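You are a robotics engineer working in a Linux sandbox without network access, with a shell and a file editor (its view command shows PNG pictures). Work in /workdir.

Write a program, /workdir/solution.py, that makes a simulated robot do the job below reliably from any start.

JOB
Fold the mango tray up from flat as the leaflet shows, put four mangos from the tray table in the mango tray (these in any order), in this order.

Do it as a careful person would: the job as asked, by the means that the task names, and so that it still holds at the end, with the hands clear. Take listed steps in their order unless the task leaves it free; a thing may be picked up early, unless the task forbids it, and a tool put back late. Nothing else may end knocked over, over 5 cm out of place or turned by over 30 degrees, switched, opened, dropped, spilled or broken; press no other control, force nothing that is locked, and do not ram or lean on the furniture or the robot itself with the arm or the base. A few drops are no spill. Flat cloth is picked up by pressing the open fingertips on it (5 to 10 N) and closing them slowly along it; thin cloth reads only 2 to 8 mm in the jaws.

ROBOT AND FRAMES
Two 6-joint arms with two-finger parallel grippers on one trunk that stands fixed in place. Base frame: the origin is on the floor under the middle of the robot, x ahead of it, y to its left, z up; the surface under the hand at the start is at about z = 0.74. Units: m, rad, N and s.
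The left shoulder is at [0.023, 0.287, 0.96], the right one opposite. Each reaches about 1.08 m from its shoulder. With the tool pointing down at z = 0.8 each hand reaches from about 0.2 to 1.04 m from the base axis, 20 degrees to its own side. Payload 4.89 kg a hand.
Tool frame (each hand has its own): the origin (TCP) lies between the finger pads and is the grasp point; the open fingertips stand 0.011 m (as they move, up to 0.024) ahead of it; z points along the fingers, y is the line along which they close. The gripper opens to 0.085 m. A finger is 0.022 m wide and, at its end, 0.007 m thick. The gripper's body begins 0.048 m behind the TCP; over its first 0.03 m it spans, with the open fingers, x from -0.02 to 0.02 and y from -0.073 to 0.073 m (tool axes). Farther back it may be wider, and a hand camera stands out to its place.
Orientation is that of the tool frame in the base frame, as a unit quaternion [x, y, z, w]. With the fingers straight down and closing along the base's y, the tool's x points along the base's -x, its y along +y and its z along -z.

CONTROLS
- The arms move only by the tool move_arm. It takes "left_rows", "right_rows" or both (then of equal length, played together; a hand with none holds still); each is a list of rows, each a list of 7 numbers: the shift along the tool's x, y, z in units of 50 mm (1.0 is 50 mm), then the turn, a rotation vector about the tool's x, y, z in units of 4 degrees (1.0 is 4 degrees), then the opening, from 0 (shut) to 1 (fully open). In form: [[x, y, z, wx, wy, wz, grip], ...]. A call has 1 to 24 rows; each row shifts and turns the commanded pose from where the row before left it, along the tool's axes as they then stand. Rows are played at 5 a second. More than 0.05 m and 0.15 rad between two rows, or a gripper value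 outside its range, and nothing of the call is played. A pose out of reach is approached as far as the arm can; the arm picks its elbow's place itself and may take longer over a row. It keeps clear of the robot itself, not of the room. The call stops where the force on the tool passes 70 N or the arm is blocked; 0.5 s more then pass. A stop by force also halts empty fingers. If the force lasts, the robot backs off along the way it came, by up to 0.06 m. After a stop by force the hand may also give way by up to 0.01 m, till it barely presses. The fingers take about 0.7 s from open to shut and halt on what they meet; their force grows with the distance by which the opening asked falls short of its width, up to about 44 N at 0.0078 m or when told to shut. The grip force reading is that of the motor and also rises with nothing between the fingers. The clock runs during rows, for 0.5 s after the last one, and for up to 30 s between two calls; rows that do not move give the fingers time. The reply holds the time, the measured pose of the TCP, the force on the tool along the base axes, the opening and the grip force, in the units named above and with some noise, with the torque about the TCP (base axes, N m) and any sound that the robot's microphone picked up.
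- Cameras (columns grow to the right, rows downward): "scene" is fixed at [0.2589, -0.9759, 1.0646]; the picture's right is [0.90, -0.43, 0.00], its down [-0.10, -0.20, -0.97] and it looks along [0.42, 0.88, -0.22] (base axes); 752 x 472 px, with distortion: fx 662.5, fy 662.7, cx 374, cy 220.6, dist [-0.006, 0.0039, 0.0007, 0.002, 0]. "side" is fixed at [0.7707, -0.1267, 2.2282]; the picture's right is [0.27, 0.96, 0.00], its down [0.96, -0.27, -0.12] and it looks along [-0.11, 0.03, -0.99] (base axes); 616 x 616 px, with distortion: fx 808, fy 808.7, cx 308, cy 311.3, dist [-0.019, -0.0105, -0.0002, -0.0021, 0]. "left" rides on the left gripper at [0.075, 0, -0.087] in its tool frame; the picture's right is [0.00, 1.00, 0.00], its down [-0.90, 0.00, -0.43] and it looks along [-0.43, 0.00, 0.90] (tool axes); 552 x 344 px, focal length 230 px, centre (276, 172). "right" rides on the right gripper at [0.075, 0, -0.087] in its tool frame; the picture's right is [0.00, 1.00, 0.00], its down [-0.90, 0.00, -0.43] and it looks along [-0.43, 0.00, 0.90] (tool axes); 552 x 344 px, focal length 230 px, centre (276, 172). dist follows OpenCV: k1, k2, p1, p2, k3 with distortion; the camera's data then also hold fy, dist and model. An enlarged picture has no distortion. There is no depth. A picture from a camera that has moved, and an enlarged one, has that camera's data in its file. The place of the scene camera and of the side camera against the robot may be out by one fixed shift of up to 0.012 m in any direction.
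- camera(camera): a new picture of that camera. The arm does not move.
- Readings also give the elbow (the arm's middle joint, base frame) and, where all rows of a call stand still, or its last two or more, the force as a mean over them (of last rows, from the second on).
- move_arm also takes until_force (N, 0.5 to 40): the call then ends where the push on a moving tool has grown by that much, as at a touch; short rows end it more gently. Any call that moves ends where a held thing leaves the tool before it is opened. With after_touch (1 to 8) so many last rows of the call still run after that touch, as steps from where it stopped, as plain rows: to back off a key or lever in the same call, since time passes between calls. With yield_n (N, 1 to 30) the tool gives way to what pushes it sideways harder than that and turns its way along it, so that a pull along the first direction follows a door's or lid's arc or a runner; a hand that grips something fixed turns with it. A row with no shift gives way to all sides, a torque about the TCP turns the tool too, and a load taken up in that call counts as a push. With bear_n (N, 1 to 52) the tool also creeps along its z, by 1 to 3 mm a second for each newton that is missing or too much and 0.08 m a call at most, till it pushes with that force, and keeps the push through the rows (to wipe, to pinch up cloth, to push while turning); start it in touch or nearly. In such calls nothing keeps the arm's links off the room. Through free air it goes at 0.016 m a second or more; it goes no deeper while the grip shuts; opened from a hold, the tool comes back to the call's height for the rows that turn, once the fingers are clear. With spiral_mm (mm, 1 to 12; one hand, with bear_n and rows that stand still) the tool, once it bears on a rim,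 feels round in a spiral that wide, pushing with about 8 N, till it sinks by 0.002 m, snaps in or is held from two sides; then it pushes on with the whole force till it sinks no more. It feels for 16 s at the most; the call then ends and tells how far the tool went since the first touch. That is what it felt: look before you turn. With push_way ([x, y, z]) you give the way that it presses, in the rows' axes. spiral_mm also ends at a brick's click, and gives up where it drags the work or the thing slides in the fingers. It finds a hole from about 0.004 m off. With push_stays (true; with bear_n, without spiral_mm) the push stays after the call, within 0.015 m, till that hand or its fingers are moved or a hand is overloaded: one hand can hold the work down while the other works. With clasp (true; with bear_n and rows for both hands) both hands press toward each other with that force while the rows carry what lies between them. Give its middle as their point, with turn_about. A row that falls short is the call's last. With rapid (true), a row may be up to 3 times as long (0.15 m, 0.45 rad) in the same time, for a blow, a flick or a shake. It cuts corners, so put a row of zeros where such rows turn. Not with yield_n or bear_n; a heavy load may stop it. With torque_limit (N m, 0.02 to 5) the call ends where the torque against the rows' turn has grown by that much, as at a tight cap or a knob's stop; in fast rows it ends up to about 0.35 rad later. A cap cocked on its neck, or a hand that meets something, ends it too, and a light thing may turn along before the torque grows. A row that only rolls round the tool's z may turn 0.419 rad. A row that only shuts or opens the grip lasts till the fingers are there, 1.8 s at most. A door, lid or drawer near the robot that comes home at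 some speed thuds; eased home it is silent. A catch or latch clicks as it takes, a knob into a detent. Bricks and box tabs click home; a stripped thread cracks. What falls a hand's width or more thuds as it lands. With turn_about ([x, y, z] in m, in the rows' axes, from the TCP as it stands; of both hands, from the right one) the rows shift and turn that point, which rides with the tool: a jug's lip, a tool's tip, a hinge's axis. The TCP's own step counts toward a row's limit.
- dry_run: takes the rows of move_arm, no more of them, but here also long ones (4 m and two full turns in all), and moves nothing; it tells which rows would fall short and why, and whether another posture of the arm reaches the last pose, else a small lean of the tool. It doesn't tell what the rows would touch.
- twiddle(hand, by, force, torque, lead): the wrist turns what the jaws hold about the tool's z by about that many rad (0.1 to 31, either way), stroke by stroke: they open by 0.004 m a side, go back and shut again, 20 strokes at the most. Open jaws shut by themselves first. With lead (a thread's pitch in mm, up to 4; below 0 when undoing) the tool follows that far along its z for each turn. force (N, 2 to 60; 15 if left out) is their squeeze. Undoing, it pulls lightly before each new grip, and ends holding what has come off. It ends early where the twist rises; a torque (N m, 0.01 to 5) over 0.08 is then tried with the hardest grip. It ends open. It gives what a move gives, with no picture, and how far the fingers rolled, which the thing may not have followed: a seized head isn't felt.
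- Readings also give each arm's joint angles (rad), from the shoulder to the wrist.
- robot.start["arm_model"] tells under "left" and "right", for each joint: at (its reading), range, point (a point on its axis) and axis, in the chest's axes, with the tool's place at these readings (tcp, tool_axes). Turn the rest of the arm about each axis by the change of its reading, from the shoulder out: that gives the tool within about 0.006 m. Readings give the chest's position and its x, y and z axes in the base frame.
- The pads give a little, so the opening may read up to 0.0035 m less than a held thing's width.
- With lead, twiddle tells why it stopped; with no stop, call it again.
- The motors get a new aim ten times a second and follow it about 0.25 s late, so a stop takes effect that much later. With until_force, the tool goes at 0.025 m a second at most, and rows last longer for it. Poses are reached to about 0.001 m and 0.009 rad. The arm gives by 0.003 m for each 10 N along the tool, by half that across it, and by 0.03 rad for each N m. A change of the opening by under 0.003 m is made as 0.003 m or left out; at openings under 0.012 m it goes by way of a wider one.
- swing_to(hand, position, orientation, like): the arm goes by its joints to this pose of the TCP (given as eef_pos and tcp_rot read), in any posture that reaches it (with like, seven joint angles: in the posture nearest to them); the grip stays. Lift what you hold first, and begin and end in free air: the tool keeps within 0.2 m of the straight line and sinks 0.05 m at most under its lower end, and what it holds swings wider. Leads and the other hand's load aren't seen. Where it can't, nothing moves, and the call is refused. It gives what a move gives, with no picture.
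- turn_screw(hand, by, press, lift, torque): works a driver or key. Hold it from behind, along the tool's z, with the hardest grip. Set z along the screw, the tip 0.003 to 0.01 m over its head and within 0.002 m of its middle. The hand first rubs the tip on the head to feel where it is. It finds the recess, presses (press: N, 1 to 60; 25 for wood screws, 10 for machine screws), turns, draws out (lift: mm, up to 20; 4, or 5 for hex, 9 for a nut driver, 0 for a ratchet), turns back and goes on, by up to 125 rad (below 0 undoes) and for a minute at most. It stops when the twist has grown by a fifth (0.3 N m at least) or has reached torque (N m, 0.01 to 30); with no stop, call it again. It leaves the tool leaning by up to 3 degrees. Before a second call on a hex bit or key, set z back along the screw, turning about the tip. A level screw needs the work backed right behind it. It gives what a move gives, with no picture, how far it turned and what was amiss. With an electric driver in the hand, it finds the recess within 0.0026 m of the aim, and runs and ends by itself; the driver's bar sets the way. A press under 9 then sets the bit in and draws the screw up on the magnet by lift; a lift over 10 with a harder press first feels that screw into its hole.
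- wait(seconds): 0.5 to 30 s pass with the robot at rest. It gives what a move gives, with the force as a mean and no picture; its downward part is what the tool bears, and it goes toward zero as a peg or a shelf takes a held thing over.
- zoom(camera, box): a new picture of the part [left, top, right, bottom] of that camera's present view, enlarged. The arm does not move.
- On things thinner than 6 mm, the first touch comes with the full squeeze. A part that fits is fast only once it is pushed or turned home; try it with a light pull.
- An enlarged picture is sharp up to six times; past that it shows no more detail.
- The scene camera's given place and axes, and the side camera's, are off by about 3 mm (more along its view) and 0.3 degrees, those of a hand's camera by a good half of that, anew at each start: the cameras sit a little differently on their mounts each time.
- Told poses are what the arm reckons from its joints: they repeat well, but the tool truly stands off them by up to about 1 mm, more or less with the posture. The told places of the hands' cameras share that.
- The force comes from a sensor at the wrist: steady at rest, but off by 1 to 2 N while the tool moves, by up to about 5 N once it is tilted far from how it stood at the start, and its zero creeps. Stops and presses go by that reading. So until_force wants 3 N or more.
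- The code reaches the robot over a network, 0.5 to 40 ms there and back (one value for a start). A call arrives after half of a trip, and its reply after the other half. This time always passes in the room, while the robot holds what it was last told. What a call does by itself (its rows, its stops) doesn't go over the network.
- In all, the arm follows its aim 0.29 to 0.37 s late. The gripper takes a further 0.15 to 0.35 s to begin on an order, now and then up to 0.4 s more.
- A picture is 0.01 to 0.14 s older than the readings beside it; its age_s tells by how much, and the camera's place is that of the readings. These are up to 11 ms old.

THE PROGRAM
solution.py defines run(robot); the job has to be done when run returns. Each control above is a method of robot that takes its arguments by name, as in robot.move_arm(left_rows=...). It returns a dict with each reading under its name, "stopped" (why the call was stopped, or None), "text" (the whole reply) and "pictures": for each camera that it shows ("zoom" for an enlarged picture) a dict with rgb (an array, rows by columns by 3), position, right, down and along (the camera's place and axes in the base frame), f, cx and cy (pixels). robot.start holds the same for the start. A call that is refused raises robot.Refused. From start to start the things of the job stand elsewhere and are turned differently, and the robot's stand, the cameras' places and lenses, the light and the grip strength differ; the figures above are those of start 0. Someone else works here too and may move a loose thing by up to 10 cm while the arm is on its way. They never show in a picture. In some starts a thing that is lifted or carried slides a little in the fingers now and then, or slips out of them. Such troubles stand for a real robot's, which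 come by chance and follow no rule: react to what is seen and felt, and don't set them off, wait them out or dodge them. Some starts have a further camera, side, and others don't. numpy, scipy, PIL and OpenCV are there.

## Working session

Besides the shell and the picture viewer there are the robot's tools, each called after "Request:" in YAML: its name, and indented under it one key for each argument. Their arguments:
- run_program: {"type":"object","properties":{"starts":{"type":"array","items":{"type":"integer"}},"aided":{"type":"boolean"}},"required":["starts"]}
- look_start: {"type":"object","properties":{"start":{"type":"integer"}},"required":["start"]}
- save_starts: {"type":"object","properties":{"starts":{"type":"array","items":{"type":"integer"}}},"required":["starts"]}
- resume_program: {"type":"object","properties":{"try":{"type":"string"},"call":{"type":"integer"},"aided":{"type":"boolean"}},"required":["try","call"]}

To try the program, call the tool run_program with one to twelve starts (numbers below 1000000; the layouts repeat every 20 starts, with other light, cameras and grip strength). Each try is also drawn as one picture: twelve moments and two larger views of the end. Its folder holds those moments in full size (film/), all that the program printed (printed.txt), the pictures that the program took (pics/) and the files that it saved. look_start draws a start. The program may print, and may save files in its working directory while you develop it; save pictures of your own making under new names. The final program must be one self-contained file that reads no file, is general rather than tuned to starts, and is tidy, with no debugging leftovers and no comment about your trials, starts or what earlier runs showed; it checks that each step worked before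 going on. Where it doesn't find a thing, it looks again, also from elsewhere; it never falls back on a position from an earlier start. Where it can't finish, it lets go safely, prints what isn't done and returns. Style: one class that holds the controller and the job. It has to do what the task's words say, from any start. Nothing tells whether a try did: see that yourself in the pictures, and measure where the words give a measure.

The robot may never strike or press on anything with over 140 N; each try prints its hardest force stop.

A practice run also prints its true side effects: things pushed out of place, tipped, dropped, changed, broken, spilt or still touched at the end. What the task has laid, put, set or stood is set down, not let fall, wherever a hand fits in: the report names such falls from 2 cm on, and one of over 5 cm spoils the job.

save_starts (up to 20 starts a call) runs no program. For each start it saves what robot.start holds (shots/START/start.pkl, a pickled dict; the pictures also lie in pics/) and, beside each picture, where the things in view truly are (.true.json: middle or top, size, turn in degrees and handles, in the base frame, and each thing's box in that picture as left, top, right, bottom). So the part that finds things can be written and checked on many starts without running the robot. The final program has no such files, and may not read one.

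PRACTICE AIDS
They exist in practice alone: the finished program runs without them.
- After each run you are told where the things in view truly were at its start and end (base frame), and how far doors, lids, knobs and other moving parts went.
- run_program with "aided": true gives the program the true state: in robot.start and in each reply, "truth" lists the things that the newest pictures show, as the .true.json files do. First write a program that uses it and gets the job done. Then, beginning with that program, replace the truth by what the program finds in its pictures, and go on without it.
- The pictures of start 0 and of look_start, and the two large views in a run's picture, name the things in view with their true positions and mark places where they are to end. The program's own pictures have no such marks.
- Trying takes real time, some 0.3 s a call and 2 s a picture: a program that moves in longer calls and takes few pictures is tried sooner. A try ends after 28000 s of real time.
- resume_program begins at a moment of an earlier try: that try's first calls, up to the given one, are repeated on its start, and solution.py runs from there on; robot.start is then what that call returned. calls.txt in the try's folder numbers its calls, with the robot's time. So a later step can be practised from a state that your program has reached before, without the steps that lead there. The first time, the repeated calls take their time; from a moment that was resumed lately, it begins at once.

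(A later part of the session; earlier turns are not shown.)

```bash
cd /workdir && sed -n 325,580p dev/job.py
```

```text
    def fit_tray(self):
        """Refine the tray's place. Returns whether it then matches the pictures."""
        faces = [self.faces(view, self.shape) for view in self.views]
        for reach in (0.012, 0.003):
            axes = self.axes

            def place(change):
                return self.origin + axes[:, :2] @ change[:2], self.yaw + 250 * change[2]

            simplex = np.vstack([np.zeros(3), reach * np.eye(3)])
            best = minimize(lambda change: -self.agreement(faces, *place(change)), np.zeros(3), method="Nelder-Mead",
                            options={"initial_simplex": simplex, "xatol": 3e-4, "fatol": np.inf, "maxfev": 120})
            self.origin, self.yaw = place(best.x)
        return self.misfit(faces) < 0.2

    def misfit(self, faces):
        """The share of wrong pixels in bands just inside and just outside the tray's outline."""
        right = wrong = 0
        for view, own in zip(self.views, faces):
            mask = (self.silhouette(view, own, self.origin, self.yaw) > 0.5).astype(np.uint8)
            depth = cv2.distanceTransform(mask, cv2.DIST_L2, 3) - cv2.distanceTransform(1 - mask, cv2.DIST_L2, 3)
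            height = view["eye"][2] - self.origin[2]
            beyond = np.abs(depth) * height / view["f"] - (0.003 + 0.01 * height)
            votes = (np.sign(depth) * view["card"])[(beyond > 0) & (beyond < 0.012)]
            right, wrong = right + (votes > 0.5).sum(), wrong + (votes < -0.5).sum()
        return 2 * wrong / (right + wrong) if right > 1000 else 1.0

    def search_tray(self, reach, swing):
        """Try a grid of places and turns round the present estimate and refine the best."""
        points = []
        for outline in self.panels(self.shape):
            first, second = outline[1] - outline[0], outline[-1] - outline[0]
            shares = [(np.arange(count) + 0.5) / count
                      for count in (round(np.linalg.norm(edge) / 0.022) for edge in (first, second))]
            points += [outline[0] + a * first + b * second for a in shares[0] for b in shares[1]]
        steps = np.arange(-reach, reach + 0.001, 0.015)
        origins = self.origin + np.array([(x, y, 0) for x in steps for y in steps])
        yaws = self.yaw + np.arange(-swing, swing + 1, 6)
        scores = [sum(self.card_at(view, origins[:, None] + np.array(points) @ self.turn(Z, yaw).T).sum(axis=1)
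                      for view in self.views) for yaw in yaws]
        turn, place = np.unravel_index(np.argmax(scores), np.shape(scores))
        self.origin, self.yaw = origins[place], yaws[turn]
        return self.fit_tray()

    def overview(self, x, y, spread=0.2):
        """Look down with both hands, from either side of a place on the table."""
        tool = np.diag([-1.0, 1.0, -1.0])
        self.attempt({hand: [(np.array([np.clip(x, 0.38, 0.74), y + end * spread, self.origin[2] + 0.32]), tool, 0.0)]
                      for end, hand in HAND.items()}, rest=1)
        self.resync()
        self.look()

    def survey(self, stages=({},)):
        """Find the tray from above. Returns which of the given stages it has reached."""
        origin, yaw = self.origin, self.yaw
        for dx, dy in ((0, 0), (-0.12, 0.08), (0.12, -0.08)):
            self.overview(origin[0] - 0.04 + dx, origin[1] + dy)
            for reach in (0, 0.15, 0.33):
                self.origin, self.yaw = origin, yaw
                if reach:
                    self.search_tray(reach, 48)
                start, fits = (self.origin, self.yaw), []
                for stage, angles in enumerate(stages):
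                    self.origin, self.yaw = start
                    self.shape.update(angles)
                    if self.fit_tray():
                        faces = [self.faces(view, self.shape) for view in self.views]
                        fits.append((self.agreement(faces, self.origin, self.yaw), stage, self.origin, self.yaw))
                if fits:
                    _, stage, self.origin, self.yaw = max(fits)
                    self.shape.update(stages[stage])
                    return stage
        self.origin, self.yaw = origin, yaw
        raise RuntimeError("the tray is not to be seen")

    def confirm_tray(self):
        """Look once more from close by, in case the tray has been moved."""
        origin, yaw = self.origin, self.yaw
        self.look()
        if not self.fit_tray() or np.linalg.norm(self.origin - origin) > 0.01 or abs(self.yaw - yaw) > 3:
            self.origin, self.yaw = origin, yaw
            raise RuntimeError("the tray is not where it was")

    # ------------------------------------------------------------------ finding mangos

    def mangos_in(self, view):
        """Mangos by their yellow nets: place and heading in tray axes, and how much is seen."""
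        count, labels = cv2.connectedComponents(view["net"])
        found = []
        for label in range(1, count):
            pixels = np.argwhere(labels == label)[:, ::-1]
            rays = np.column_stack([(pixels - view["centre"]) / view["f"], np.ones(len(pixels))]) @ view["axes"]
            if len(pixels) < 60 or rays[:, 2].max() > -0.1:
                continue
            depths = (self.origin[2] + MANGO_Z - view["eye"][2]) / rays[:, 2]
            areas = (depths / view["f"]) ** 2 / np.linalg.norm(rays, axis=1)
            points = self.in_tray(view["eye"] + rays * depths[:, None])
            pieces = max(1, int(areas.sum() / NET_AREA + 0.45))
            order = np.argsort(points @ np.linalg.eigh(np.cov(points.T, aweights=areas))[1][:, -1])
            piece = np.minimum(np.cumsum(areas[order]) / areas.sum() * pieces, pieces - 0.5).astype(int)
            for own in (order[piece == index] for index in range(pieces)):
                centre = np.average(points[own], axis=0, weights=areas[own])
                sight = centre - self.in_tray(view["eye"])
                across = points[own] - np.outer(points[own] @ sight, sight) / (sight @ sight)
                axis = np.linalg.eigh(np.cov(across.T, aweights=areas[own]))[1][:, -1]
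                axis = axis - sight * axis[2] / sight[2]
                heading = (np.degrees(np.arctan2(axis[1], axis[0])) + self.yaw + 90) % 180 - 90 - self.yaw
                if areas[own].sum() > 0.25 * NET_AREA and np.linalg.norm(centre) < 0.7:
                    found.append({"at": centre[:2], "heading": heading, "seen": areas[own].sum() / NET_AREA,
                                  "span": np.percentile(points[own, 1], (1, 99)),
                                  "range": np.linalg.norm(sight)})
        return found

    def mangos(self):
        """Each mango in the latest pictures once, from the view that shows it best."""
        found = []
        sightings = [mango for view in self.views for mango in self.mangos_in(view)]
        for mango in sorted(sightings, key=lambda mango: mango["range"] + max(0, 0.8 - mango["seen"])):
            if all(np.linalg.norm(mango["at"] - other["at"]) > 0.042 for other in found):
                found.append(mango)
        return found

    @staticmethod
    def is_packed(mango):
        return abs(mango["at"][0]) < WALL_X and abs(mango["at"][1]) < INSIDE_Y

    def core(self, at, heading):
        """Points along a mango's axis; its body lies within MANGO_RADIUS of them."""
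        return at + np.outer(np.linspace(-1, 1, 5), self.polar(MANGO_CORE, heading))

    # ------------------------------------------------------------------ handling mangos

    def detour(self, start, goal, height, **options):
        """A path between tray points that keeps on the robot's side of the leaflet."""
        ahead = np.array(self.polar(1, -self.yaw))
        corners = [point - ahead * max(0.0, point @ ahead - 0.07) for point in (np.asarray(start), np.asarray(goal))]
        return [self.pose(*point, height, **options)
                for point, corner in ((corners[0], start), (corners[1], goal))
                if np.linalg.norm(point - corner) > 0.03 and np.linalg.norm(np.subtract(goal, start)) > 0.15]

    def pick(self, mango):
        """Grip a mango across its middle and lift it. Returns the hand and its heading."""
        hand = HAND[1 if mango["at"] @ self.polar(1, 90 - self.yaw) > 0 else -1]
        for _ in range(4):
            over = self.pose(*mango["at"], 0.15, gap=FULL_GAP, roll=mango["heading"])
            self.travel({hand: self.detour(self.tips(hand)[:2], mango["at"], 0.25, gap=FULL_GAP) + [over]})
            self.look(hand)
            loose = [other for other in self.mangos() if not self.is_packed(other)]
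            nearest = min(loose, key=lambda other: np.linalg.norm(other["at"] - mango["at"]), default=None)
            if nearest is None or np.linalg.norm(nearest["at"] - mango["at"]) > 0.16:
                raise RuntimeError("a mango is not where it was")
            settled = np.linalg.norm(nearest["at"] - mango["at"]) < 0.02 and nearest["seen"] > 0.75
            mango = nearest
            if settled:
                break
        else:
            raise RuntimeError("a mango cannot be seen whole")
        above, around = (self.pose(*mango["at"], z, gap=0.08, roll=mango["heading"]) for z in (0.068, 0.021))
        self.move({hand: [above]})
        self.move({hand: [around]}, guard=6)
        for gap in np.arange(0.0586, 0.046, -0.0031):
            self.attempt({hand: [self.shifted(hand, gap=gap)]}, rest=1)
            if self.readings[f"{hand}_gripper_force"] > 6:
                break
        else:
            self.grip(hand, FULL_GAP)
            raise RuntimeError("the jaws closed on nothing")
        self.carrier = hand
        self.move({hand: [self.shifted(hand, Z * 0.01), self.shifted(hand, Z * (CARRY - self.tips(hand)[2]))]}, step=0.03)
        return hand, mango["heading"]

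    def holds(self, hand):
        return hand == self.carrier and self.readings[f"{hand}_gripper_force"] > 2

    def carry(self, hand, at, **options):
        grip, gap = self.aim[hand][2], self.gap(hand)
        path = self.detour(self.tips(hand)[:2], at, CARRY, gap=gap, roll=options.get("roll", 0))
        path.append(self.pose(*at, CARRY, gap=gap, **options))
        self.travel({hand: [(position, tool, grip) for position, tool, _ in path]})
        if not self.holds(hand):
            raise RuntimeError("a mango slipped out of the jaws")

    def set_down(self, hand, at, floor, lean=0.0, roll=0.0):
        """Lower the held mango till it bears, open a little and draw the fingers out."""
        grip, gap = self.aim[hand][2], self.gap(hand)
        x, y = at[0], at[1] - 0.008 * np.sin(np.radians(lean))
        above, below = (self.pose(x, y, floor + z, lean, gap, roll)[:2] + (grip,) for z in (0.085, 0.008))
        self.move({hand: [above]})
        self.attempt({hand: [below]}, guard=5)
        if self.holds(hand) and self.tips(hand)[2] > floor + 0.034:
            self.move({hand: [self.shifted(hand, Z * (CARRY - self.tips(hand)[2]))]})
            raise RuntimeError("a mango met something on its way down")
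        self.grip(hand, gap + 0.009)
        self.carrier = None
        position, tool, grip = self.aim[hand]
        self.attempt({hand: [(position - tool[:, 2] * back, tool, grip) for back in (0.015, 0.03, 0.05, 0.11)]})

    def clearance(self, at, heading):
        """Room between a mango and all that the card and the fingers still have to sweep."""
        boxes = [(WALL_X + WALL_HEIGHT + 0.003, 0.219), (0.18, 0.03)]
        core = self.core(at, heading)
        if self.shape["end", 1 if at[1] > 0 else -1][0] < 90:
            boxes += [(WALL_X, FLAP_TIP + 0.005), (0.016, FLAP_TIP + 0.032)]
        return min(np.linalg.norm(np.maximum(np.abs(core) - box, 0), axis=1).min() for box in boxes) - MANGO_RADIUS

    def free_spot(self, mango):
        """The nearest place for a mango where there is bare table all round."""
        steps = np.arange(-0.22, 0.221, 0.01)
        shifts = sorted(((x, y) for x in steps for y in steps), key=lambda shift: np.hypot(*shift))
        ring = np.array([self.polar(radius, angle) for radius in (0.03, 0.06) for angle in range(0, 360, 30)])
        for at in mango["at"] + np.array(shifts):
            if self.clearance(at, mango["heading"]) < 0.025:
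                continue
            spots = (self.core(at, mango["heading"])[:, None] + ring).reshape(-1, 2)
            points = self.origin + spots @ self.axes[:, :2].T
            bare = np.any([self.card_at(view, points) < -0.5 for view in self.views], axis=0)
            own = np.linalg.norm(spots[:, None] - self.core(mango["at"], mango["heading"]), axis=2).min(axis=1) < 0.045
            if np.mean(bare | own) > 0.93:
                return at
        raise RuntimeError("there is no free place for a mango that lies in the way")

    def make_room(self):
        """Set aside every mango that lies in the way of the folding."""
        for _ in range(2 * MANGOS):
            blockers = [mango for mango in self.mangos() if self.clearance(mango["at"], mango["heading"]) < 0.002]
            if not blockers:
                return
            spot = self.free_spot(blockers[0])
            hand, heading = self.pick(blockers[0])
            self.carry(hand, spot, roll=heading)
            self.set_down(hand, spot, 0.0, roll=heading)
            self.survey()
        raise RuntimeError("a mango stays in the way")

    def next_slot(self, packed, end):
        """Where the next mango goes, as (y, lean): the ends first, leaning clear of the wall."""
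        spans = sorted(tuple(mango["span"]) for mango in packed)
        bounds = [-INSIDE_Y, *np.ravel(spans), INSIDE_Y]
        gaps = list(zip(bounds[::2], bounds[1::2]))
        for near in (end, -end):
            low, high = gaps[-1 if near > 0 else 0]
            if high - low > 0.08:
                return near * (INSIDE_Y - 0.046), -near * 20.0
        low, high = max(gaps, key=lambda gap: gap[1] - gap[0])
        if high - low > 0.115:
            return (high - 0.038 if end > 0 else low + 0.038), -end * 10.0
        return (low + high) / 2, 0.0

    def find_loose_mango(self):
        x, y = self.origin[:2]
        for place in (None, (x - 0.2, y, 0.35), (x + 0.1, y, 0.42), (x - 0.04, y, 0.5)):
            if place:
                self.overview(*place)
            loose = [mango for mango in self.mangos() if not self.is_packed(mango)]
            if loose:
```

```bash
cd /workdir && awk '/^pack_one/{f=1} f' runs/036_start0/log.txt | cut -c1-230 | head -150; ls runs/036_start0 runs/036_start0/film
```

```text
pack_one #189 t327
  #190 t329 move_ n4 l[-18 202 296] F[ 0  0 -1] g0.0/35 R[-104 -319  297] F[0 0 0] g0.0/32 
pick #190 t329 {'at': array([0.1, 0.3]), 'heading': np.float64(37.00675228514551), 'seen': np.float64(0.9952254436573127), 'span': array([0.3, 0.4]), 'range': np.float64(0.4612051694969995)}
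  #191 t331 move_ n7 L[138 334 151] F[ 0  0 -1] g85.1/0 r[-104 -319  297] F[0 0 0] g0.0/31 
  look #192 ('left',)
  #193 t332 move_ n2 L[134 334  68] F[ 0  0 -1] g79.9/0 r[-104 -319  297] F[ 0  0 -1] g0.0/32 
  #194 t334 move_ n1 L[134 334  21] F[ 1  0 -1] g79.9/0 r[-104 -319  297] F[0 0 0] g0.0/31 
  #195 t336 move_ n2 L[134 334  15] F[ 1  0 -1] g59.1/0 r[-104 -319  297] F[0 0 0] g0.0/31 
  #196 t338 move_ n2 L[134 334  14] F[ 0  0 -1] g55.4/0 r[-103 -319  297] F[-1  0  0] g0.0/31 STOP stopped in row 2 (left hand): the held thing left the tool; the commanded pose is now the 
  #197 t339 move_ n2 L[134 334  13] F[1 0 0] g53.5/2 r[-104 -319  297] F[0 0 0] g0.0/32 
  #198 t341 move_ n2 L[134 334  13] F[ 1  0 -1] g51.2/10 r[-104 -319  297] F[0 0 0] g0.0/31 
  #199 t344 move_ n5 L[134 334 126] F[ 1  1 -3] g51.2/10 r[-103 -319  297] F[0 0 0] g0.0/31 
carry #199 t344 left (0.0, 0.09300000000000001)
  #200 t346 move_ n7 L[  0  92 126] F[ 1  1 -4] g51.2/10 r[-104 -319  297] F[ 0  0 -1] g0.0/31 
  look #202 ()
  fit True misfit 0.079 origin [598.1 -66.8 740. ] yaw 7.0
set_down #202 t346 left (0.0, 0.09300000000000001) 0.003 -20.0
  #203 t347 move_ n1 L[ 0 96 88] F[ 1  1 -4] g51.2/10 r[ -99 -322  297] F[0 0 0] g0.0/32 
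  #204 t350 move_ n2 L[ 1 96 17] F[ 1  1 -4] g51.2/10 r[ -99 -322  297] F[-1  0 -1] g0.0/31 STOP stopped in row 2 (left hand): the force on the tool changed by as much as was asked; the c
  #205 t352 move_ n3 L[ 1 95 19] F[ 1  1 -3] g60.7/0 r[ -99 -322  297] F[0 0 0] g0.0/31 
  #206 t354 move_ n5 L[  0  57 123] F[ 1  0 -4] g60.7/0 r[ -99 -322  297] F[-1  0 -1] g0.0/31 
withdraw #206 t354
  #207 t355 move_ n2 L[  0  57 150] F[ 1  1 -3] g60.7/0 r[ -99 -322  297] F[-1  0 -1] g0.0/31 
  #208 t357 move_ n6 L[-15 202 297] F[ 0  0 -1] g0.0/34 R[ -65 -193  296] F[-1  0 -1] g0.0/32 
  look #210 ()
  fit True misfit 0.070 origin [599.2 -68.8 740. ] yaw 7.5
SURVEY #210 t357 stage 0 lbe=90 lfe=90 liw=91 low=90 lwt=89 m[ 105 -401   25]@-35 m[-125 -361   25]@-35 m[-14 435  25]@-22 m[-5 94 28]@-2 rbe=90 rfe=90 riw=90 row=90 rwt=90 tray[-4  0  1] yaw-0.5 tilt0
   mangos [ 3 96]@-0 s0.97 c-30 [-120 -367]@-40 s1.03 c100 [-14 436]@-21 s0.96 c177 [ 113 -408]@-39 s0.93 c142
pack_one #210 t357
  #211 t358 move_ n4 L[-16 335 297] F[ 0  0 -1] g0.0/34 r[ -67 -191  296] F[-1  0 -1] g0.0/32 
pick #211 t358 {'at': array([-0.1, -0.4]), 'heading': np.float64(-39.69528401332158), 'seen': np.float64(1.0305481255557418), 'span': array([-0.4, -0.3]), 'range': np.float64(0.42329265023266716)}
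  #212 t361 move_ n7 l[-17 335 297] F[ 0  0 -1] g0.0/34 R[-120 -368  151] F[-1  0  0] g85.1/0 
  look #213 ('right',)
  #214 t362 move_ n2 l[-17 335 297] F[ 0  0 -1] g0.0/34 R[-118 -366   68] F[ 0  0 -1] g80.5/0 
  #215 t365 move_ n1 l[-17 335 297] F[ 0  0 -1] g0.0/35 R[-118 -366   21] F[0 1 0] g80.5/0 
  #216 t367 move_ n2 l[-17 335 297] F[ 0  0 -1] g0.0/34 R[-118 -366   15] F[0 1 0] g58.4/1 
  #217 t368 move_ n2 l[-17 335 297] F[ 1  0 -1] g0.0/34 R[-118 -366   15] F[0 0 0] g56.4/4 
  #218 t370 move_ n2 l[-17 335 297] F[0 0 0] g0.0/34 R[-118 -366   15] F[0 0 0] g54.8/9 
  #219 t371 move_ n5 l[-17 335 297] F[ 0  0 -1] g0.0/34 R[-119 -366  124] F[ 0  1 -2] g54.5/9 
carry #219 t371 right (0.0, -0.09300000000000001)
  #220 t374 move_ n8 l[-17 335 297] F[ 0  0 -1] g0.0/35 R[  0 -92 125] F[ 0  0 -2] g54.5/9 
  look #222 ()
  fit True misfit 0.001 origin [598.1 -70.9 740. ] yaw 7.7
set_down #222 t374 right (0.0, -0.09300000000000001) 0.003 20.0
  #223 t374 move_ n1 l[-14 337 297] F[ 0  0 -1] g0.0/34 R[  0 -96  89] F[ 0  0 -2] g54.5/8 
  #224 t378 move_ n2 l[-14 337 297] F[ 0  0 -1] g0.0/34 R[  1 -96  18] F[ 0  0 -2] g54.8/9 STOP stopped in row 2 (right hand): the force on the tool changed by as much as was asked; the 
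  #225 t380 move_ n3 l[-14 337 297] F[ 0  1 -1] g0.0/34 R[  1 -95  20] F[ 0  1 -1] g64.0/0 
  #226 t382 move_ n5 l[-14 337 297] F[ 0  0 -1] g0.0/34 R[  0 -58 124] F[ 0  1 -1] g64.0/0 
withdraw #226 t382
  #227 t383 move_ n2 l[-14 337 297] F[ 0  0 -1] g0.0/34 R[ -1 -57 150] F[ 0  0 -2] g64.0/0 
  #228 t384 move_ n6 L[-13 204 297] F[ 0  0 -1] g0.0/34 R[ -68 -192  298] F[ 0  1 -1] g0.0/33 
  look #230 ()
  fit True misfit 0.079 origin [599.3 -68.4 740. ] yaw 7.2
SURVEY #230 t384 stage 0 lbe=90 lfe=90 liw=91 low=90 lwt=89 m[ -7 -96  29]@3 m[ 107 -401   25]@-34 m[-17 435  25]@-21 m[-6 94 28]@-1 rbe=90 rfe=90 riw=90 row=90 rwt=90 tray[-4  0  1] yaw-0.2 tilt0
   mangos [ 3 95]@1 s0.98 c-30 [  3 -98]@2 s1.06 c-30 [-16 435]@-20 s0.96 c177 [ 115 -408]@-39 s0.92 c141
pack_one #230 t384
  #231 t386 move_ n4 L[-18 335 297] F[ 0  1 -1] g0.0/35 r[ -68 -195  297] F[ 0  0 -1] g0.0/33 
pick #231 t386 {'at': array([ 0.1, -0.4]), 'heading': np.float64(-38.92061932753847), 'seen': np.float64(0.9160317957572887), 'span': array([-0.5, -0.4]), 'range': np.float64(0.5114000436593188)}
  #232 t389 move_ n11 l[-18 335 297] F[ 0  0 -1] g0.0/34 R[ 116 -407  148] F[-1  0  0] g84.8/0 
  look #233 ('right',)
  #234 t391 move_ n2 l[-18 335 297] F[ 0  0 -1] g0.0/34 R[ 109 -405   67] F[0 0 0] g79.9/0 
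  #235 t393 move_ n1 l[-18 335 297] F[ 0  0 -1] g0.0/35 R[ 110 -404   21] F[0 0 0] g79.9/0 
  #236 t395 move_ n2 l[-18 335 297] F[ 0  0 -1] g0.0/33 R[ 110 -404   15] F[0 0 0] g58.7/0 
  #237 t397 move_ n2 l[-18 335 297] F[ 0  0 -1] g0.0/34 R[ 110 -404   14] F[0 0 0] g55.1/6 
  #238 t399 move_ n5 l[-18 335 297] F[ 0  0 -1] g0.0/34 R[ 109 -404  125] F[ 0  0 -3] g55.1/6 
carry #238 t399 right (0.0, np.float64(-0.027697643370610182))
  #239 t402 move_ n14 l[-18 335 297] F[-1  0 -1] g0.0/35 R[ -1 -27 125] F[ 0  0 -2] g55.1/6 
  look #241 ()
  fit True misfit 0.005 origin [598.2 -70.2 740. ] yaw 7.6
set_down #241 t402 right (0.0, np.float64(-0.027697643370610182)) 0.003 10.0
  #242 t403 move_ n1 l[-14 336 297] F[ 0  0 -1] g0.0/34 R[  0 -30  88] F[ 0  1 -2] g55.1/6 
  #243 t407 move_ n2 l[-14 336 297] F[ 0  0 -2] g0.0/34 R[  1 -30  17] F[ 0  0 -2] g55.1/6 STOP stopped in row 2 (right hand): the force on the tool changed by as much as was asked; the 
  #244 t409 move_ n3 l[-15 336 297] F[ 0  0 -1] g0.0/34 R[  1 -30  19] F[0 0 0] g64.0/0 
  #245 t410 move_ n5 l[-15 336 297] F[ 0  0 -1] g0.0/34 R[  1 -10 127] F[ 0  0 -2] g64.0/0 
withdraw #245 t410
  #246 t411 move_ n2 l[-15 336 297] F[ 0  0 -1] g0.0/34 R[  0 -10 150] F[ 0  1 -1] g64.0/0 
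  #247 t413 move_ n7 L[-14 204 296] F[ 1  1 -1] g0.0/34 R[ -66 -194  296] F[ 0  1 -1] g0.0/36 
  look #249 ()
  fit True misfit 0.073 origin [599.8 -68.7 740. ] yaw 7.5
SURVEY #249 t413 stage 0 lbe=90 lfe=90 liw=91 low=90 lwt=89 m[ -11 -108   28]@-0 m[ -6 -34  28]@2 m[-15 435  25]@-21 m[-6 94 28]@-1 rbe=90 rfe=90 riw=90 row=90 rwt=90 tray[-5  0  1] yaw-0.5 tilt0
   mangos [ 3 96]@1 s0.98 c-30 [  -2 -107]@0 s1.09 c-30 [  1 -36]@-1 s1.09 c-30 [-15 436]@-20 s0.96 c177
pack_one #249 t413
  #250 t415 move_ n4 l[-16 202 296] F[ 0  0 -1] g0.0/34 R[-102 -319  296] F[ 0  1 -1] g0.0/36 
pick #250 t415 {'at': array([-0. ,  0.4]), 'heading': np.float64(-19.992801227301385), 'seen': np.float64(0.9635048614515356), 'span': array([0.4, 0.5]), 'range': np.float64(0.4480005422534306)}
  #251 t417 move_ n7 L[-15 436 151] F[ 0  0 -1] g85.1/0 r[-102 -319  296] F[ 0  1 -1] g0.0/36 
  look #252 ('left',)
  #253 t419 move_ n2 L[-11 435  68] F[-1  1 -1] g80.5/0 r[-102 -319  296] F[0 1 0] g0.0/36 
  #254 t421 move_ n1 L[-11 435  22] F[ 0  1 -1] g80.5/0 r[-102 -319  296] F[0 0 0] g0.0/35 
  #255 t423 move_ n2 L[-11 435  15] F[ 0  0 -1] g58.4/0 r[-102 -319  296] F[0 1 0] g0.0/36 
  #256 t425 move_ n2 L[-11 435  15] F[0 0 0] g56.4/4 r[-102 -319  296] F[0 0 0] g0.0/35 
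  #257 t426 move_ n2 L[-11 435  15] F[0 1 0] g54.5/9 r[-102 -319  296] F[0 0 0] g0.0/36 
  #258 t428 move_ n5 L[-11 435 124] F[ 0  0 -3] g54.5/9 r[-102 -319  296] F[0 1 0] g0.0/36 
carry #258 t428 left (0.0, np.float64(0.033533229758891996))
  #259 t430 move_ n10 L[ -1  34 125] F[ 0  0 -2] g54.5/9 r[-102 -319  296] F[ 0  1 -1] g0.0/35 
  look #261 ()
  fit True misfit 0.058 origin [598.3 -66.6 740. ] yaw 7.5
set_down #261 t430 left (0.0, np.float64(0.033533229758891996)) 0.003 0.0
  #262 t431 move_ n1 L[ 0 33 88] F[ 0  0 -2] g54.5/9 r[-101 -321  296] F[ 0  0 -1] g0.0/36 
  #263 t434 move_ n2 L[ 0 33 39] F[ 1  0 -1] g54.5/9 r[-101 -321  296] F[0 0 0] g0.0/35 STOP stopped in row 2 (left hand): the force on the tool changed by as much as was asked; the c
  #264 t436 move_ n2 L[  0  34 125] F[ 1  0 -3] g54.5/8 r[-101 -321  296] F[0 0 0] g0.0/36 
!! set_down: a mango met something on its way down
    bw=89 fw=89 lbe=90 lfe=90 liw=91 low=90 lwt=89 m[ -10 -110   28]@-0 m[ -3  33 136]@2 m[ -5 -36  28]@2 m[-4 93 28]@-1 riw=90 row=90 rwt=90 tray[-4 -2  1] yaw-0.5 tilt0
put_back #265 t436
  #266 t436 move_ n1 L[  0  34 125] F[ 1  0 -3] g54.5/9 r[-101 -321  296] F[0 0 0] g0.0/35 
carry #266 t436 left (0.0, 0.26)
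  #267 t438 move_ n6 L[  0 261 124] F[ 0  1 -3] g54.5/9 r[-101 -321  296] F[ 0  0 -1] g0.0/36 
  look #268 ('left',)
carry #268 t438 left [-0.   0.3]
  #269 t439 move_ n2 L[-10 280 125] F[ 1  0 -3] g54.5/9 r[-101 -321  296] F[ 0  0 -1] g0.0/36 
set_down #269 t439 left [-0.   0.3] 0.0
  #270 t440 move_ n1 L[-10 280  86] F[ 1  0 -3] g54.5/9 r[-101 -321  296] F[ 0  0 -1] g0.0/35 
  #271 t444 move_ n2 L[-10 279  14] F[ 0  0 -2] g54.5/9 r[-101 -321  296] F[ 0  0 -1] g0.0/36 STOP stopped in row 2 (left hand): the force on the tool changed by as much as was asked; the c
  #272 t446 move_ n3 L[-10 279  16] F[-1  0 -1] g64.0/0 r[-101 -321  296] F[ 0  1 -1] g0.0/36 
  #273 t447 move_ n5 L[-11 280 126] F[ 0  0 -2] g64.0/0 r[-101 -321  296] F[ 0  0 -1] g0.0/36 
withdraw #273 t447
  #274 t448 move_ n2 L[-12 280 150] F[ 0  1 -1] g64.0/0 r[-101 -321  296] F[ 0  0 -1] g0.0/35 
  #275 t450 move_ n5 L[-14 205 297] F[ 0  1 -2] g0.0/35 R[ -66 -193  297] F[ 0  0 -1] g0.0/36 
  look #277 ()
  fit True misfit 0.072 origin [599.5 -68.8 740. ] yaw 7.1
SURVEY #277 t450 stage 0 lbe=90 lfe=90 liw=91 low=90 lwt=89 m[ -10 -108   28]@-0 m[ -6 -34  28]@2 m[-17 281  25]@2 m[-6 95 28]@-1 rbe=90 rfe=90 riw=90 row=90 rwt=90 tray[-5  0  1] yaw-0.1 tilt0
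   mangos [-14 282]@-1 s1.02 c32 [ 2 96]@1 s0.98 c-30 [  -1 -107]@-0 s1.11 c-30 [  1 -36]@-2 s1.11 c-30
pack_one #277 t450
  #278 t452 move_ n4 l[-16 207 297] F[ 1  0 -2] g0.0/35 R[-100 -320  297] F[-1  1  0] g0.0/35 
pick #278 t452 {'at': array([-0. ,  0.3]), 'heading': np.float64(-0.9034384919711504), 'seen': np.float64(1.024859713912617), 'span': array([0.3, 0.3]), 'range': np.float64(0.3948183979396712)}
  #279 t453 move_ n5 L[-14 281 150] F[0 0 0] g85.1/0 r[-100 -320  297] F[-1  1  0] g0.0/36 
  look #280 ('left',)
  #281 t455 move_ n2 L[-11 283  68] F[ 0  0 -1] g79.9/0 r[-100 -320  297] F[-1  1 -1] g0.0/35 
  #282 t458 move_ n1 L[-12 284  21] F[ 0  0 -1] g79.9/0 r[-100 -320  297] F[-1  1 -1] g0.0/36 
  #283 t459 move_ n2 L[-12 284  15] F[-1  0 -1] g59.1/0 r[-100 -320  297] F[-1  1 -1] g0.0/35 
  #284 t460 move_ n2 L[-12 284  14] F[0 0 0] g56.1/3 r[-100 -320  297] F[-1  1 -1] g0.0/36 
  #285 t462 move_ n2 L[-12 284  14] F[-1  0  0] g54.5/10 r[-100 -320  297] F[-1  0 -1] g0.0/35 
  #286 t463 move_ n5 L[-12 283 125] F[ 1  0 -3] g54.5/9 r[-100 -320  297] F[-1  1 -1] g0.0/35 
carry #286 t463 left (0.0, np.float64(0.03368309029807952))
  #287 t465 move_ n7 L[  1  34 124] F[ 0  1 -3] g54.5/9 r[-100 -320  297] F[-1  0  0] g0.0/36 
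  look #289 ()
  fit True misfit 0.059 origin [598.2 -66.5 740. ] yaw 7.5
set_down #289 t465 left (0.0, np.float64(0.03368309029807952)) 0.003 0.0
  #290 t466 move_ n1 L[ 0 33 89] F[ 0  1 -3] g54.5/9 r[-101 -322  297] F[ 0  1 -1] g0.0/35 
  #291 t469 move_ n2 L[ 0 33 39] F[ 0  1 -2] g54.5/9 r[-101 -322  297] F[-1  1  0] g0.0/36 STOP stopped in row 2 (left hand): the force on the tool changed by as much as was asked; the c
  #292 t470 move_ n2 L[  0  33 125] F[ 1  1 -3] g54.5/9 r[-101 -322  297] F[-1  0  0] g0.0/35 
!! set_down: a mango met something on its way down
    bw=89 fw=89 lbe=90 lfe=90 liw=91 low=90 lwt=89 m[ -10 -110   28]@-1 m[ -5 -36  28]@1 m[ -6  33 137]@1 m[-4 93 28]@-2 riw=90 row=90 rwt=90 tray[-4 -2  1] yaw-0.5 tilt0
put_back #293 t470
  #294 t471 move_ n1 L[  0  33 125] F[ 0  1 -3] g54.5/9 r[-101 -322  297] F[0 0 0] g0.0/36 
carry #294 t471 left (0.0, 0.26)
  #295 t473 move_ n6 L[ -1 261 124] F[ 0  0 -3] g54.5/9 r[-101 -322  297] F[ 0  0 -1] g0.0/35 
  look #296 ('left',)
carry #296 t473 left [-0.   0.3]
  #297 t474 move_ n2 L[-20 279 125] F[ 0  0 -3] g54.5/10 r[-101 -322  297] F[ 0  0 -1] g0.0/36 
set_down #297 t474 left [-0.   0.3] 0.0
runs/036_start0:
calls.txt
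film
film.png
log.txt
pics
printed.txt
solution.py

runs/036_start0/film:
00_0s.png
01_23s.png
02_48s.png
03_83s.png
04_114s.png
05_149s.png
06_183s.png
07_234s.png
08_293s.png
09_407s.png
10_470s.png
11_551s.png
```

```bash
cd /workdir && for s in 5 2 11 18 15; do echo "=== $s"; grep -E "^(pick|set_down|SURVEY|\!\!)|/[0-9]+ " runs/036_start$s/log.txt | awk '/^pick/{f=1} f' | python3 -c "
import sys,re
mode=None
out=[]
for l in sys.stdin:
    if l.startswith('pick'): mode='p'; out.append('\nP '+l.split()[1]); continue
    if l.startswith('set_down'): mode='s'; out.append('\n  S'); continue
    if l.startswith('SURVEY'): mode=None; out.append('\n   '+' '.join(re.findall(r'm\[[^\]]*\]@-?\d+',l))); continue
    if l.startswith('!!'): out.append('!!'+l[3:40].strip()); continue
    if mode:
        m=re.search(r'([LR])\[([^\]]*)\] F\[([^\]]*)\] g([\d.]+)/(\d+)',l)
        if m:
            z=m.group(2).split()
            if float(m.group(4))<79 and float(m.group(4))>5: out.append(f'{z[2]}:{m.group(4)}/{m.group(5)}'+('*' if 'left the tool' in l else ''))
print(' '.join(out))
" | cut -c1-220 | head -40; done
```

```text
=== 5

P #172 15:58.4/0 15:56.0/4 15:54.8/9 124:54.8/8 125:54.8/9 
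  S 87:54.8/8 18:54.8/9 19:64.4/0 123:64.4/0 150:64.4/0 
   m[-1 94 29]@0 m[-108 -373   25]@-1 m[-298 -291   25]@-40 m[229 345  25]@-41 
P #192 15:58.4/0 15:56.0/4 15:54.8/9 124:54.4/8 126:54.8/9 
  S 88:54.8/8 18:54.8/9 20:64.4/0 122:64.0/0 149:64.0/0 
   m[ -3 -95  29]@3 m[-1 94 29]@0 m[-300 -290   25]@-40 m[229 345  25]@-41 
P #212 15:58.8/0 15:56.0/5 15:54.8/9 124:54.8/9 125:54.8/8 
  S 88:54.8/9 18:54.8/9 20:64.4/0 128:64.4/0 150:64.4/0 
   m[ -3 -95  29]@3 m[-1 94 29]@0 m[-3 19 29]@-1 m[-300 -290   25]@-40 
P #232 15:58.4/0 14:56.0/5 14:54.8/9 125:54.8/8 123:54.8/9 
  S 89:54.8/8 47:54.8/8 125:54.8/8 !!set_down: a mango met something on it 125:54.8/9 125:54.8/8 126:54.8/9 
  S 85:54.8/8 15:54.8/9 16:64.0/0 126:64.0/0 150:64.0/0 
   m[ -28 -302   25]@1 m[ -3 -96  29]@3 m[-1 94 29]@-0 m[-3 18 29]@-1 
P #260 15:58.8/0 15:56.0/5 15:54.8/8 125:54.8/8 125:54.8/8 
  S 89:54.8/8 48:54.8/8 125:54.8/8 !!set_down: a mango met something on it 125:54.8/8 125:54.8/8 126:54.8/8 
  S 86:54.8/8 14:54.8/8 16:64.4/0 127:64.4/0 150:64.4/0 
   m[ -2 -96  29]@2 m[ -26 -302   25]@2 m[-1 94 29]@0 m[-3 18 29]@-1 
P #288 15:58.4/0 15:56.4/3 15:54.4/10 124:54.4/10 125:54.4/10 
  S 88:54.4/11 47:54.4/10 125:54.4/10 !!set_down: a mango met something on it 125:54.4/10 126:54.4/10 126:54.4/10 
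  S 86:54.4/10 14:54.4/11 16:64.0/0 126:64.0/0 150:64.0/0 
   m[ -28 -303   25]@2 m[ -3 -96  29]@2 m[-1 94 29]@-0 m[-3 18 29]@-1 
P #316 16:58.8/0 16:56.0/4 15:54.4/10 125:54.4/10 125:54.4/10 
  S 87:54.4/10 48:54.4/10 125:54.4/10 !!set_down: a mango met something on it 125:54.4/10 125:54.4/10 125:54.4/10 
  S 85:54.4/10 15:54.4/10 17:64.0/0 128:64.0/0 150:64.0/0 
   m[ -27 -303   25]@1 m[ -4 -95  29]@3 m[-1 94 29]@0 m[-3 18 29]@-1 
P #344 15:58.8/0 15:56.0/4 15:54.8/9 124:54.8/8 125:54.8/8 
  S 88:54.8/9 48:54.8/8 125:54.8/9 !!set_down: a mango met something on it 125:54.8/8 124:54.8/9 125:54.8/8 
  S 86:54.8/9 14:54.8/8 16:64.0/0 126:64.0/0 150:64.0/0 
   m[ -27 -302   25]@2 m[ -4 -95  29]@2 m[-1 94 29]@-0 m[-3 18 29]@-1 
P #372 15:58.4/0 15:56.0/4 15:54.4/11 125:54.4/10 125:54.4/11 
  S 88:54.4/10 48:54.4/10 125:54.4/10 !!set_down: a mango met something on it 125:54.4/10 124:54.4/10 126:54.4/10 
  S 86:54.4/10 15:54.4/10 17:64.0/0 127:64.0/0 150:64.0/0 
   m[ -25 -301   25]@2 m[ -3 -94  29]@2 m[-1 94 29]@0 m[-3 19 29]@-1 
P #400 16:58.4/0 15:56.0/4 15:54.8/9 124:54.8/9 126:54.4/8 
  S 88:54.4/9 47:54.4/9 125:54.8/9 !!set_down: a mango met something on it 126:54.4/9 125:54.4/9 125:54.8/9 
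  S 86:54.4/8 15:54.4/8 17:64.0/0 128:64.0/0 149:64.0/0 
   m[ -30 -301   25]@2 m[ -4 -94  29]@2 m[-1 95 29]@-0 m[-4 19 29]@-1 
P #428 16:58.4/0 15:56.0/4 15:54.8/9 125:54.8/8 126:54.4/8 
  S 88:54.4/9 47:54.4/8 125:54.4/8 !!set_down: a mango met something on it 125:54.4/9 125:54.4/9 125:54.4/9 
=== 2

P #3 15:58.8/1 15:56.8/4 15:55.2/11 124:55.2/11 125:55.2/11 
  S 85:54.7/11 14:54.5/10 17:64.0/0 126:64.0/0 
   m[ 113 -304   25]@-41 m[-164 -251   25]@-6 m[-56 366  25]@-20 m[152 325  25]@7 
P #19 15:58.4/0 15:56.4/3 15:54.7/8 124:54.7/8 125:54.7/8 
  S 85:54.7/8 14:54.7/9 16:64.4/0 127:64.4/0 
   m[ 145 -327   25]@-44 m[-164 -251   25]@-6 m[-56 365  25]@-20 m[151 325  25]@7 
   m[ 145 -327   25]@-44 m[-165 -250   25]@-6 m[-55 366  25]@-20 m[152 324  25]@7 
   m[ 143 -327   25]@-44 m[-166 -250   25]@-6 m[-57 366  25]@-20 m[150 325  25]@7 
   m[ 144 -328   25]@-44 m[-166 -251   25]@-6 m[-57 365  25]@-20 m[150 324  25]@7 
   m[ 141 -328   25]@-44 m[-168 -250   25]@-6 m[-57 365  25]@-20 m[150 324  25]@7 
   m[ 142 -315   25]@-43 m[-168 -240   25]@-5 m[-62 377  25]@-19 m[146 337  25]@8 
P #161 14:58.4/1 14:56.4/3 14:54.7/8 125:54.7/8 125:54.7/8 
  S 85:54.7/8 13:54.7/8 15:64.4/0 125:64.4/0 
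   m[ 142 -316   25]@-43 m[-173 -272   25]@-7 m[-61 377  25]@-19 m[147 336  25]@8 
   m[ 139 -327   25]@-44 m[-176 -282   25]@-8 m[-59 366  25]@-20 m[148 325  25]@7 
P #214 15:59.2/0 14:56.0/0* 14:62.0/0* 12:50.8/6 12:49.6/10 125:49.6/10 125:49.6/11 
  S 88:49.6/11 16:49.6/10 18:59.2/0 121:59.2/0 150:59.2/0 
   m[ -7 -94  29]@2 m[ 139 -327   25]@-44 m[-60 366  25]@-20 m[147 325  25]@7 
P #236 15:59.2/0 15:56.8/5 15:55.2/10 125:55.2/9 126:55.2/10 
  S 88:55.2/10 18:54.7/8 20:64.4/0 123:64.4/0 150:64.4/0 
   m[ -7 -94  29]@2 m[ 138 -328   25]@-44 m[-5 96 29]@-2 m[-59 366  25]@-20 
P #256 15:59.2/0 15:55.6/0* 15:53.6/3 15:51.9/9 124:51.9/8 125:51.9/8 
  S 88:51.9/9 17:51.9/8 19:60.8/0 128:60.8/0 151:60.8/0 
   m[  -9 -110   28]@-1 m[ -4 -41  28]@-1 m[-5 96 29]@-2 m[-59 366  25]@-20 
P #277 15:59.2/0 15:56.4/3 14:54.7/9 125:54.7/8 123:54.7/8 
  S 89:54.7/8 17:54.7/8 19:64.0/0 129:64.4/0 150:64.4/0 
   m[  -8 -110   28]@-1 m[ -4 -43  28]@-2 m[ -8 109  28]@4 m[-3 28 28]@1
=== 11

P #3 15:58.4/1 15:55.9/5 15:54.7/10 124:54.7/10 125:54.7/10 
  S 85:54.7/10 14:54.5/9 16:63.9/0 126:63.9/0 
   m[  62 -362   25]@-10 m[ 222 -226   25]@-7 m[-106  351   25]@7 m[125 425  25]@46 
   m[  63 -362   25]@-10 m[ 222 -226   25]@-7 m[-107  350   25]@7 m[124 424  25]@46 
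   m[  62 -362   25]@-10 m[ 222 -227   25]@-7 m[-104  351   25]@7 m[127 424  25]@46 
   m[  61 -363   25]@-10 m[ 221 -227   25]@-7 m[-106  350   25]@7 m[125 424  25]@46 
   m[  63 -361   25]@-10 m[ 222 -225   25]@-7 m[-108  350   25]@7 m[122 425  25]@46 
   m[  61 -352   25]@-10 m[ 219 -215   25]@-7 m[-112  360   25]@7 m[118 435  25]@46 
   m[  56 -364   25]@-10 m[ 215 -227   25]@-7 m[-116  348   25]@7 m[115 423  25]@46 
P #186 15:58.4/0 15:56.4/4 14:54.5/12 125:54.5/10 125:54.5/11 
  S 89:54.5/11 19:54.5/10 21:63.9/0 125:63.9/0 150:63.7/0 
   m[  57 -363   25]@-10 m[ -2 -95  29]@3 m[-118  347   25]@7 m[112 424  25]@46 
P #206 15:58.4/1 15:55.9/5 15:54.7/10 124:54.7/10 124:54.7/10 
  S 88:54.7/10 17:54.5/10 19:63.9/0 123:63.9/0 150:63.9/0 
   m[  58 -364   25]@-10 m[ -2 -95  29]@3 m[-3 92 29]@0 m[112 424  25]@46 
P #226 15:58.4/1 15:55.9/5 15:54.5/10 125:54.5/10 125:54.5/10 
  S 88:54.5/10 18:54.5/10 20:63.9/0 129:63.9/0 151:63.9/0 
   m[  -1 -109   29]@0 m[ -8 -28  28]@1 m[-3 92 29]@0 m[111 424  25]@46 
P #246 15:58.9/0 15:55.9/5 15:54.5/10 124:54.5/9 123:54.5/10 
  S 88:54.5/9 40:54.5/10 126:54.5/10 !!set_down: a mango met something on it 125:54.5/10 127:54.5/9 125:54.5/9 
  S 85:54.5/9 15:54.5/9 17:63.9/0 126:63.9/0 150:63.9/0 
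   m[  -1 -109   29]@0 m[ -7 -28  28]@1 m[-2 94 29]@1 m[-26 277  25]@-1 
P #274 15:58.4/0 15:55.9/5 15:54.5/11 124:54.5/10 125:54.5/10 
  S 88:54.5/11 41:54.5/10 125:54.5/10 !!set_down: a mango met something on it 125:54.5/10 126:54.5/11 125:54.5/10 
  S 85:54.5/10 14:54.1/10 16:63.7/0 127:63.7/0 151:63.7/0 
   m[  -2 -109   29]@0 m[ -8 -28  28]@1 m[-27 278  25]@-1 m[-3 94 29]@1 
P #302 15:59.1/0 15:55.9/4 15:54.5/10 124:54.1/9 125:54.1/8 
  S 88:54.1/8 40:54.1/8 125:54.1/8 !!set_down: a mango met something on it 125:54.1/8 125:54.1/8 125:54.1/8 
  S 85:54.1/9 14:54.1/8 16:63.7/0 126:63.7/0 150:63.7/0 
   m[  -1 -109   29]@1 m[ -8 -28  28]@2 m[-27 280  25]@1 m[-3 94 29]@2 
P #330 15:58.4/0 15:55.9/4 15:54.5/7 124:54.1/9 126:54.1/10 
  S 88:54.1/9 40:54.1/9 126:54.1/10 !!set_down: a mango met something on it 124:54.1/9 125:54.1/9 125:54.1/9 
  S 85:54.1/9 14:53.6/9 16:63.3/0 126:63.3/0 151:63.3/0 
   m[  -2 -110   29]@0 m[ -8 -29  28]@1 m[-27 277  25]@0 m[-3 93 29]@1 
P #358 15:58.4/0 14:55.7/5 14:54.5/10 124:54.5/10 125:54.5/9 
  S 88:54.5/10 40:54.1/10 125:54.5/9 !!set_down: a mango met something on it 125:54.5/10 125:54.5/10 125:54.5/10 
  S 85:54.5/10 14:54.1/8 16:63.7/0 126:63.7/0 150:63.7/0 
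   m[  -1 -109   29]@0 m[ -7 -28  28]@1 m[-2 94 29]@2 m[-27 279  25]@-1 
P #386 15:59.1/0 15:55.9/4 15:54.5/9 125:54.5/9 126:54.5/9 
=== 18

P #3 15:59.2/0 15:56.3/3 15:54.4/6 124:54.4/6 125:54.4/6 
  S 85:54.4/6 14:54.4/6 16:64.0/0 126:64.0/0 
   m[ 110 -281   25]@-5 m[ 69 360  25]@-26 m[-104 -377   25]@32 m[-147  491   25]@-34 
P #19 15:59.2/0 15:55.7/4 15:54.4/10 125:54.4/9 125:54.4/10 
  S 85:54.4/10 15:54.4/10 16:64.0/0 127:64.0/0 
   m[ 163 -282   25]@-6 m[ 69 359  25]@-26 m[-104 -377   25]@32 m[-147  490   25]@-34 
   m[ 165 -280   25]@-6 m[ 68 361  25]@-26 m[-102 -377   25]@32 m[-149  491   25]@-34 
   m[ 160 -281   25]@-6 m[ 68 360  25]@-26 m[-107 -376   25]@32 m[-147  492   25]@-34 
   m[ 162 -280   25]@-6 m[ 65 361  25]@-26 m[-105 -377   25]@32 m[-151  491   25]@-34 
   m[ 161 -281   25]@-6 m[ 66 360  25]@-26 m[-106 -377   25]@32 m[-149  491   25]@-34 
   m[ 161 -267   25]@-5 m[ 58 373  25]@-25 m[-105 -366   25]@33 m[-160  501   25]@-33 
   m[ 160 -278   25]@-5 m[ 56 361  25]@-25 m[-106 -378   25]@33 m[-161  489   25]@-33 
P #202 15:59.2/0 14:55.7/5 14:54.4/10 124:54.4/10 124:54.4/10 
  S 89:54.4/10 18:54.4/10 20:64.0/0 123:64.0/0 150:64.0/0 
   m[ -2 -95  29]@3 m[ 59 361  25]@-25 m[-108 -377   25]@33 m[-157  491   25]@-33 
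P #222 15:58.2/1 15:56.3/6 15:55.0/10 125:55.0/10 124:55.0/10 
  S 89:55.0/10 18:54.7/9 20:64.3/0 123:64.3/0 150:64.3/0 
   m[ -2 -95  29]@3 m[-108 -377   25]@33 m[-158  490   25]@-33 m[-5 95 29]@-1 
P #242 15:58.9/0 14:55.0/4 14:54.1/7 125:54.1/8 126:54.1/7 
  S 88:54.1/7 18:54.1/8 20:64.0/1 129:63.7/0 149:63.7/0 
   m[ -3 -95  29]@3 m[ -9 -24  28]@2 m[-159  490   25]@-33 m[-6 96 29]@-1 
P #262 14:58.9/0 13:55.7/0* 14:53.8/4 13:51.5/11 124:51.5/10 125:51.5/10 
  S 89:51.5/10 42:51.5/10 126:51.5/10 !!set_down: a mango met something on it 125:51.5/10 126:51.5/11 126:51.5/10 
  S 85:51.5/10 14:51.5/11 15:60.8/0 125:60.8/0 150:60.8/0 
   m[ -2 -95  29]@3 m[ -9 -24  28]@2 m[-18 280  25]@2 m[-6 98 29]@-1 
P #291 15:58.2/0 15:55.0/0 15:53.8/3 15:51.5/10 125:51.5/11 125:51.5/11 
  S 88:51.5/10 40:51.5/10 125:51.5/11 !!set_down: a mango met something on it 125:51.5/10 124:51.5/10 125:51.5/11 
  S 85:51.5/11 15:51.5/10 16:60.8/0 127:60.8/0 150:60.8/0 
   m[ -2 -95  29]@3 m[ -8 -25  28]@2 m[-19 280  25]@1 m[-6 97 29]@0 
P #320 16:59.2/0 15:56.0/0 15:53.1/4 14:51.2/12 125:51.2/12 124:51.2/11 
  S 88:51.2/11 41:51.2/11 124:51.2/11 !!set_down: a mango met something on it 125:51.2/11 125:51.2/12 125:51.2/11 
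  S 85:51.2/12 14:51.2/12 16:60.2/0 126:60.2/0 150:60.2/0 
   m[ -2 -95  29]@3 m[ -9 -24  28]@2 m[-17 280  25]@2 m[-7 97 29]@0 
P #349 15:58.2/0 14:55.0/0 14:53.8/3 14:51.5/11 125:51.5/11 125:51.5/11 
  S 88:51.5/10 41:51.5/11 125:51.5/11 !!set_down: a mango met something on it 125:51.5/11 126:51.5/10 125:51.5/10 
  S 85:51.2/11 15:51.5/11 17:60.8/0 127:60.8/0 150:60.8/0 
   m[ -2 -95  29]@3 m[ -8 -24  28]@2 m[-16 280  25]@1 m[-6 98 29]@-0 
P #378 15:58.9/0 15:56.0/0 14:53.1/4 14:51.5/9 125:51.5/10 125:51.5/10 
  S 89:51.5/10 40:51.5/10 126:51.5/9 !!set_down: a mango met something on it 125:51.5/10 125:51.5/10 125:51.5/9 
=== 15

P #3 15:58.4/0 15:56.5/3 14:54.8/7 125:54.8/6 126:54.8/7 
  S 85:54.8/7 14:54.4/9 16:64.5/0 126:64.5/0 
   m[  28 -367   25]@-34 m[ 81 356  25]@-28 m[-186 -366   25]@-26 m[175 387  25]@-45 
P #19 16:58.4/0 15:56.1/4 15:54.8/9 125:54.8/8 126:54.8/9 
  S 85:54.8/9 15:54.4/8 17:64.0/0 127:64.0/0 
   m[  48 -391   25]@-34 m[ 81 356  25]@-28 m[-185 -366   25]@-26 m[174 387  25]@-45 
   m[  49 -389   25]@-34 m[ 79 358  25]@-28 m[-184 -365   25]@-26 m[173 389  25]@-45 
   m[  49 -389   25]@-34 m[ 80 358  25]@-28 m[-184 -364   25]@-26 m[174 390  25]@-45 
   m[  51 -388   25]@-34 m[ 80 359  25]@-28 m[-182 -365   25]@-26 m[173 390  25]@-45 
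   m[  48 -389   25]@-34 m[ 78 358  25]@-28 m[-184 -365   25]@-26 m[172 390  25]@-45 
   m[  38 -378   25]@-35 m[ 79 368  25]@-29 m[-194 -351   25]@-27 m[173 399  25]@-46 
   m[  40 -388   25]@-34 m[ 74 359  25]@-28 m[-192 -363   25]@-26 m[167 390  25]@-45 
P #199 15:58.4/0 14:56.5/3 14:54.8/7 125:54.8/7 124:54.8/8 
  S 88:54.8/7 17:54.8/8 19:64.5/0 122:64.5/0 150:64.5/0 
   m[  40 -388   25]@-34 m[-192 -363   25]@-26 m[-2 93 29]@-0 m[167 390  25]@-45 
P #219 15:58.4/0 15:56.5/3 15:54.8/11 124:54.8/8 126:54.8/8 
  S 88:54.8/8 17:54.8/9 20:64.5/0 123:64.5/0 150:64.5/0 
   m[  1 -93  29]@4 m[-192 -364   25]@-26 m[-2 93 29]@0 m[166 390  25]@-45 
P #239 15:58.4/0 15:56.5/5 15:54.8/8 124:54.8/9 125:54.8/8 
  S 88:54.8/9 17:54.4/8 19:64.5/0 128:64.5/0 150:64.5/0 
   m[   2 -107   29]@0 m[ -5 -34  29]@1 m[-2 93 29]@0 m[166 391  25]@-45 
P #259 15:58.4/0 15:56.5/4 15:54.8/9 124:54.8/8 125:54.8/9 
  S 88:54.8/9 40:54.8/9 125:54.8/9 !!set_down: a mango met something on it 125:54.8/9 125:54.8/9 126:54.8/9 
  S 86:54.8/9 14:54.4/9 16:64.5/0 127:64.5/0 150:64.5/0 
   m[   1 -107   29]@-0 m[ -6 -34  29]@1 m[ 50 421  25]@-1 m[-1 93 29]@-0 
P #287 15:58.8/0 15:56.5/4 15:54.8/8 124:54.8/9 126:54.8/8 
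  S 89:54.8/9 40:54.8/8 124:54.8/8 !!set_down: a mango met something on it 125:54.8/9 124:54.8/9 124:54.8/8 
  S 85:54.8/9 14:54.8/8 16:64.5/0 126:64.5/0 150:64.5/0 
   m[   2 -107   29]@0 m[ -5 -34  29]@1 m[ 47 421  25]@-1 m[-2 93 29]@0 
P #315 16:59.2/1 17:65.1/0* 14:53.1/2* 14:51.7/6 125:51.7/7 124:51.7/7 
  S 89:51.7/6 17:51.7/6 19:61.1/0 128:61.1/0 150:61.1/0 
   m[   1 -107   29]@-0 m[ -2 100  29]@4 m[ -6 -43  29]@-5 m[-2 29 28]@-1grep: warning: stray \ before !
grep: warning: stray \ before !
grep: warning: stray \ before !
grep: warning: stray \ before !
grep: warning: stray \ before !
grep: warning: stray \ before !
grep: warning: stray \ before !
grep: warning: stray \ before !
grep: warning: stray \ before !
grep: warning: stray \ before !
```

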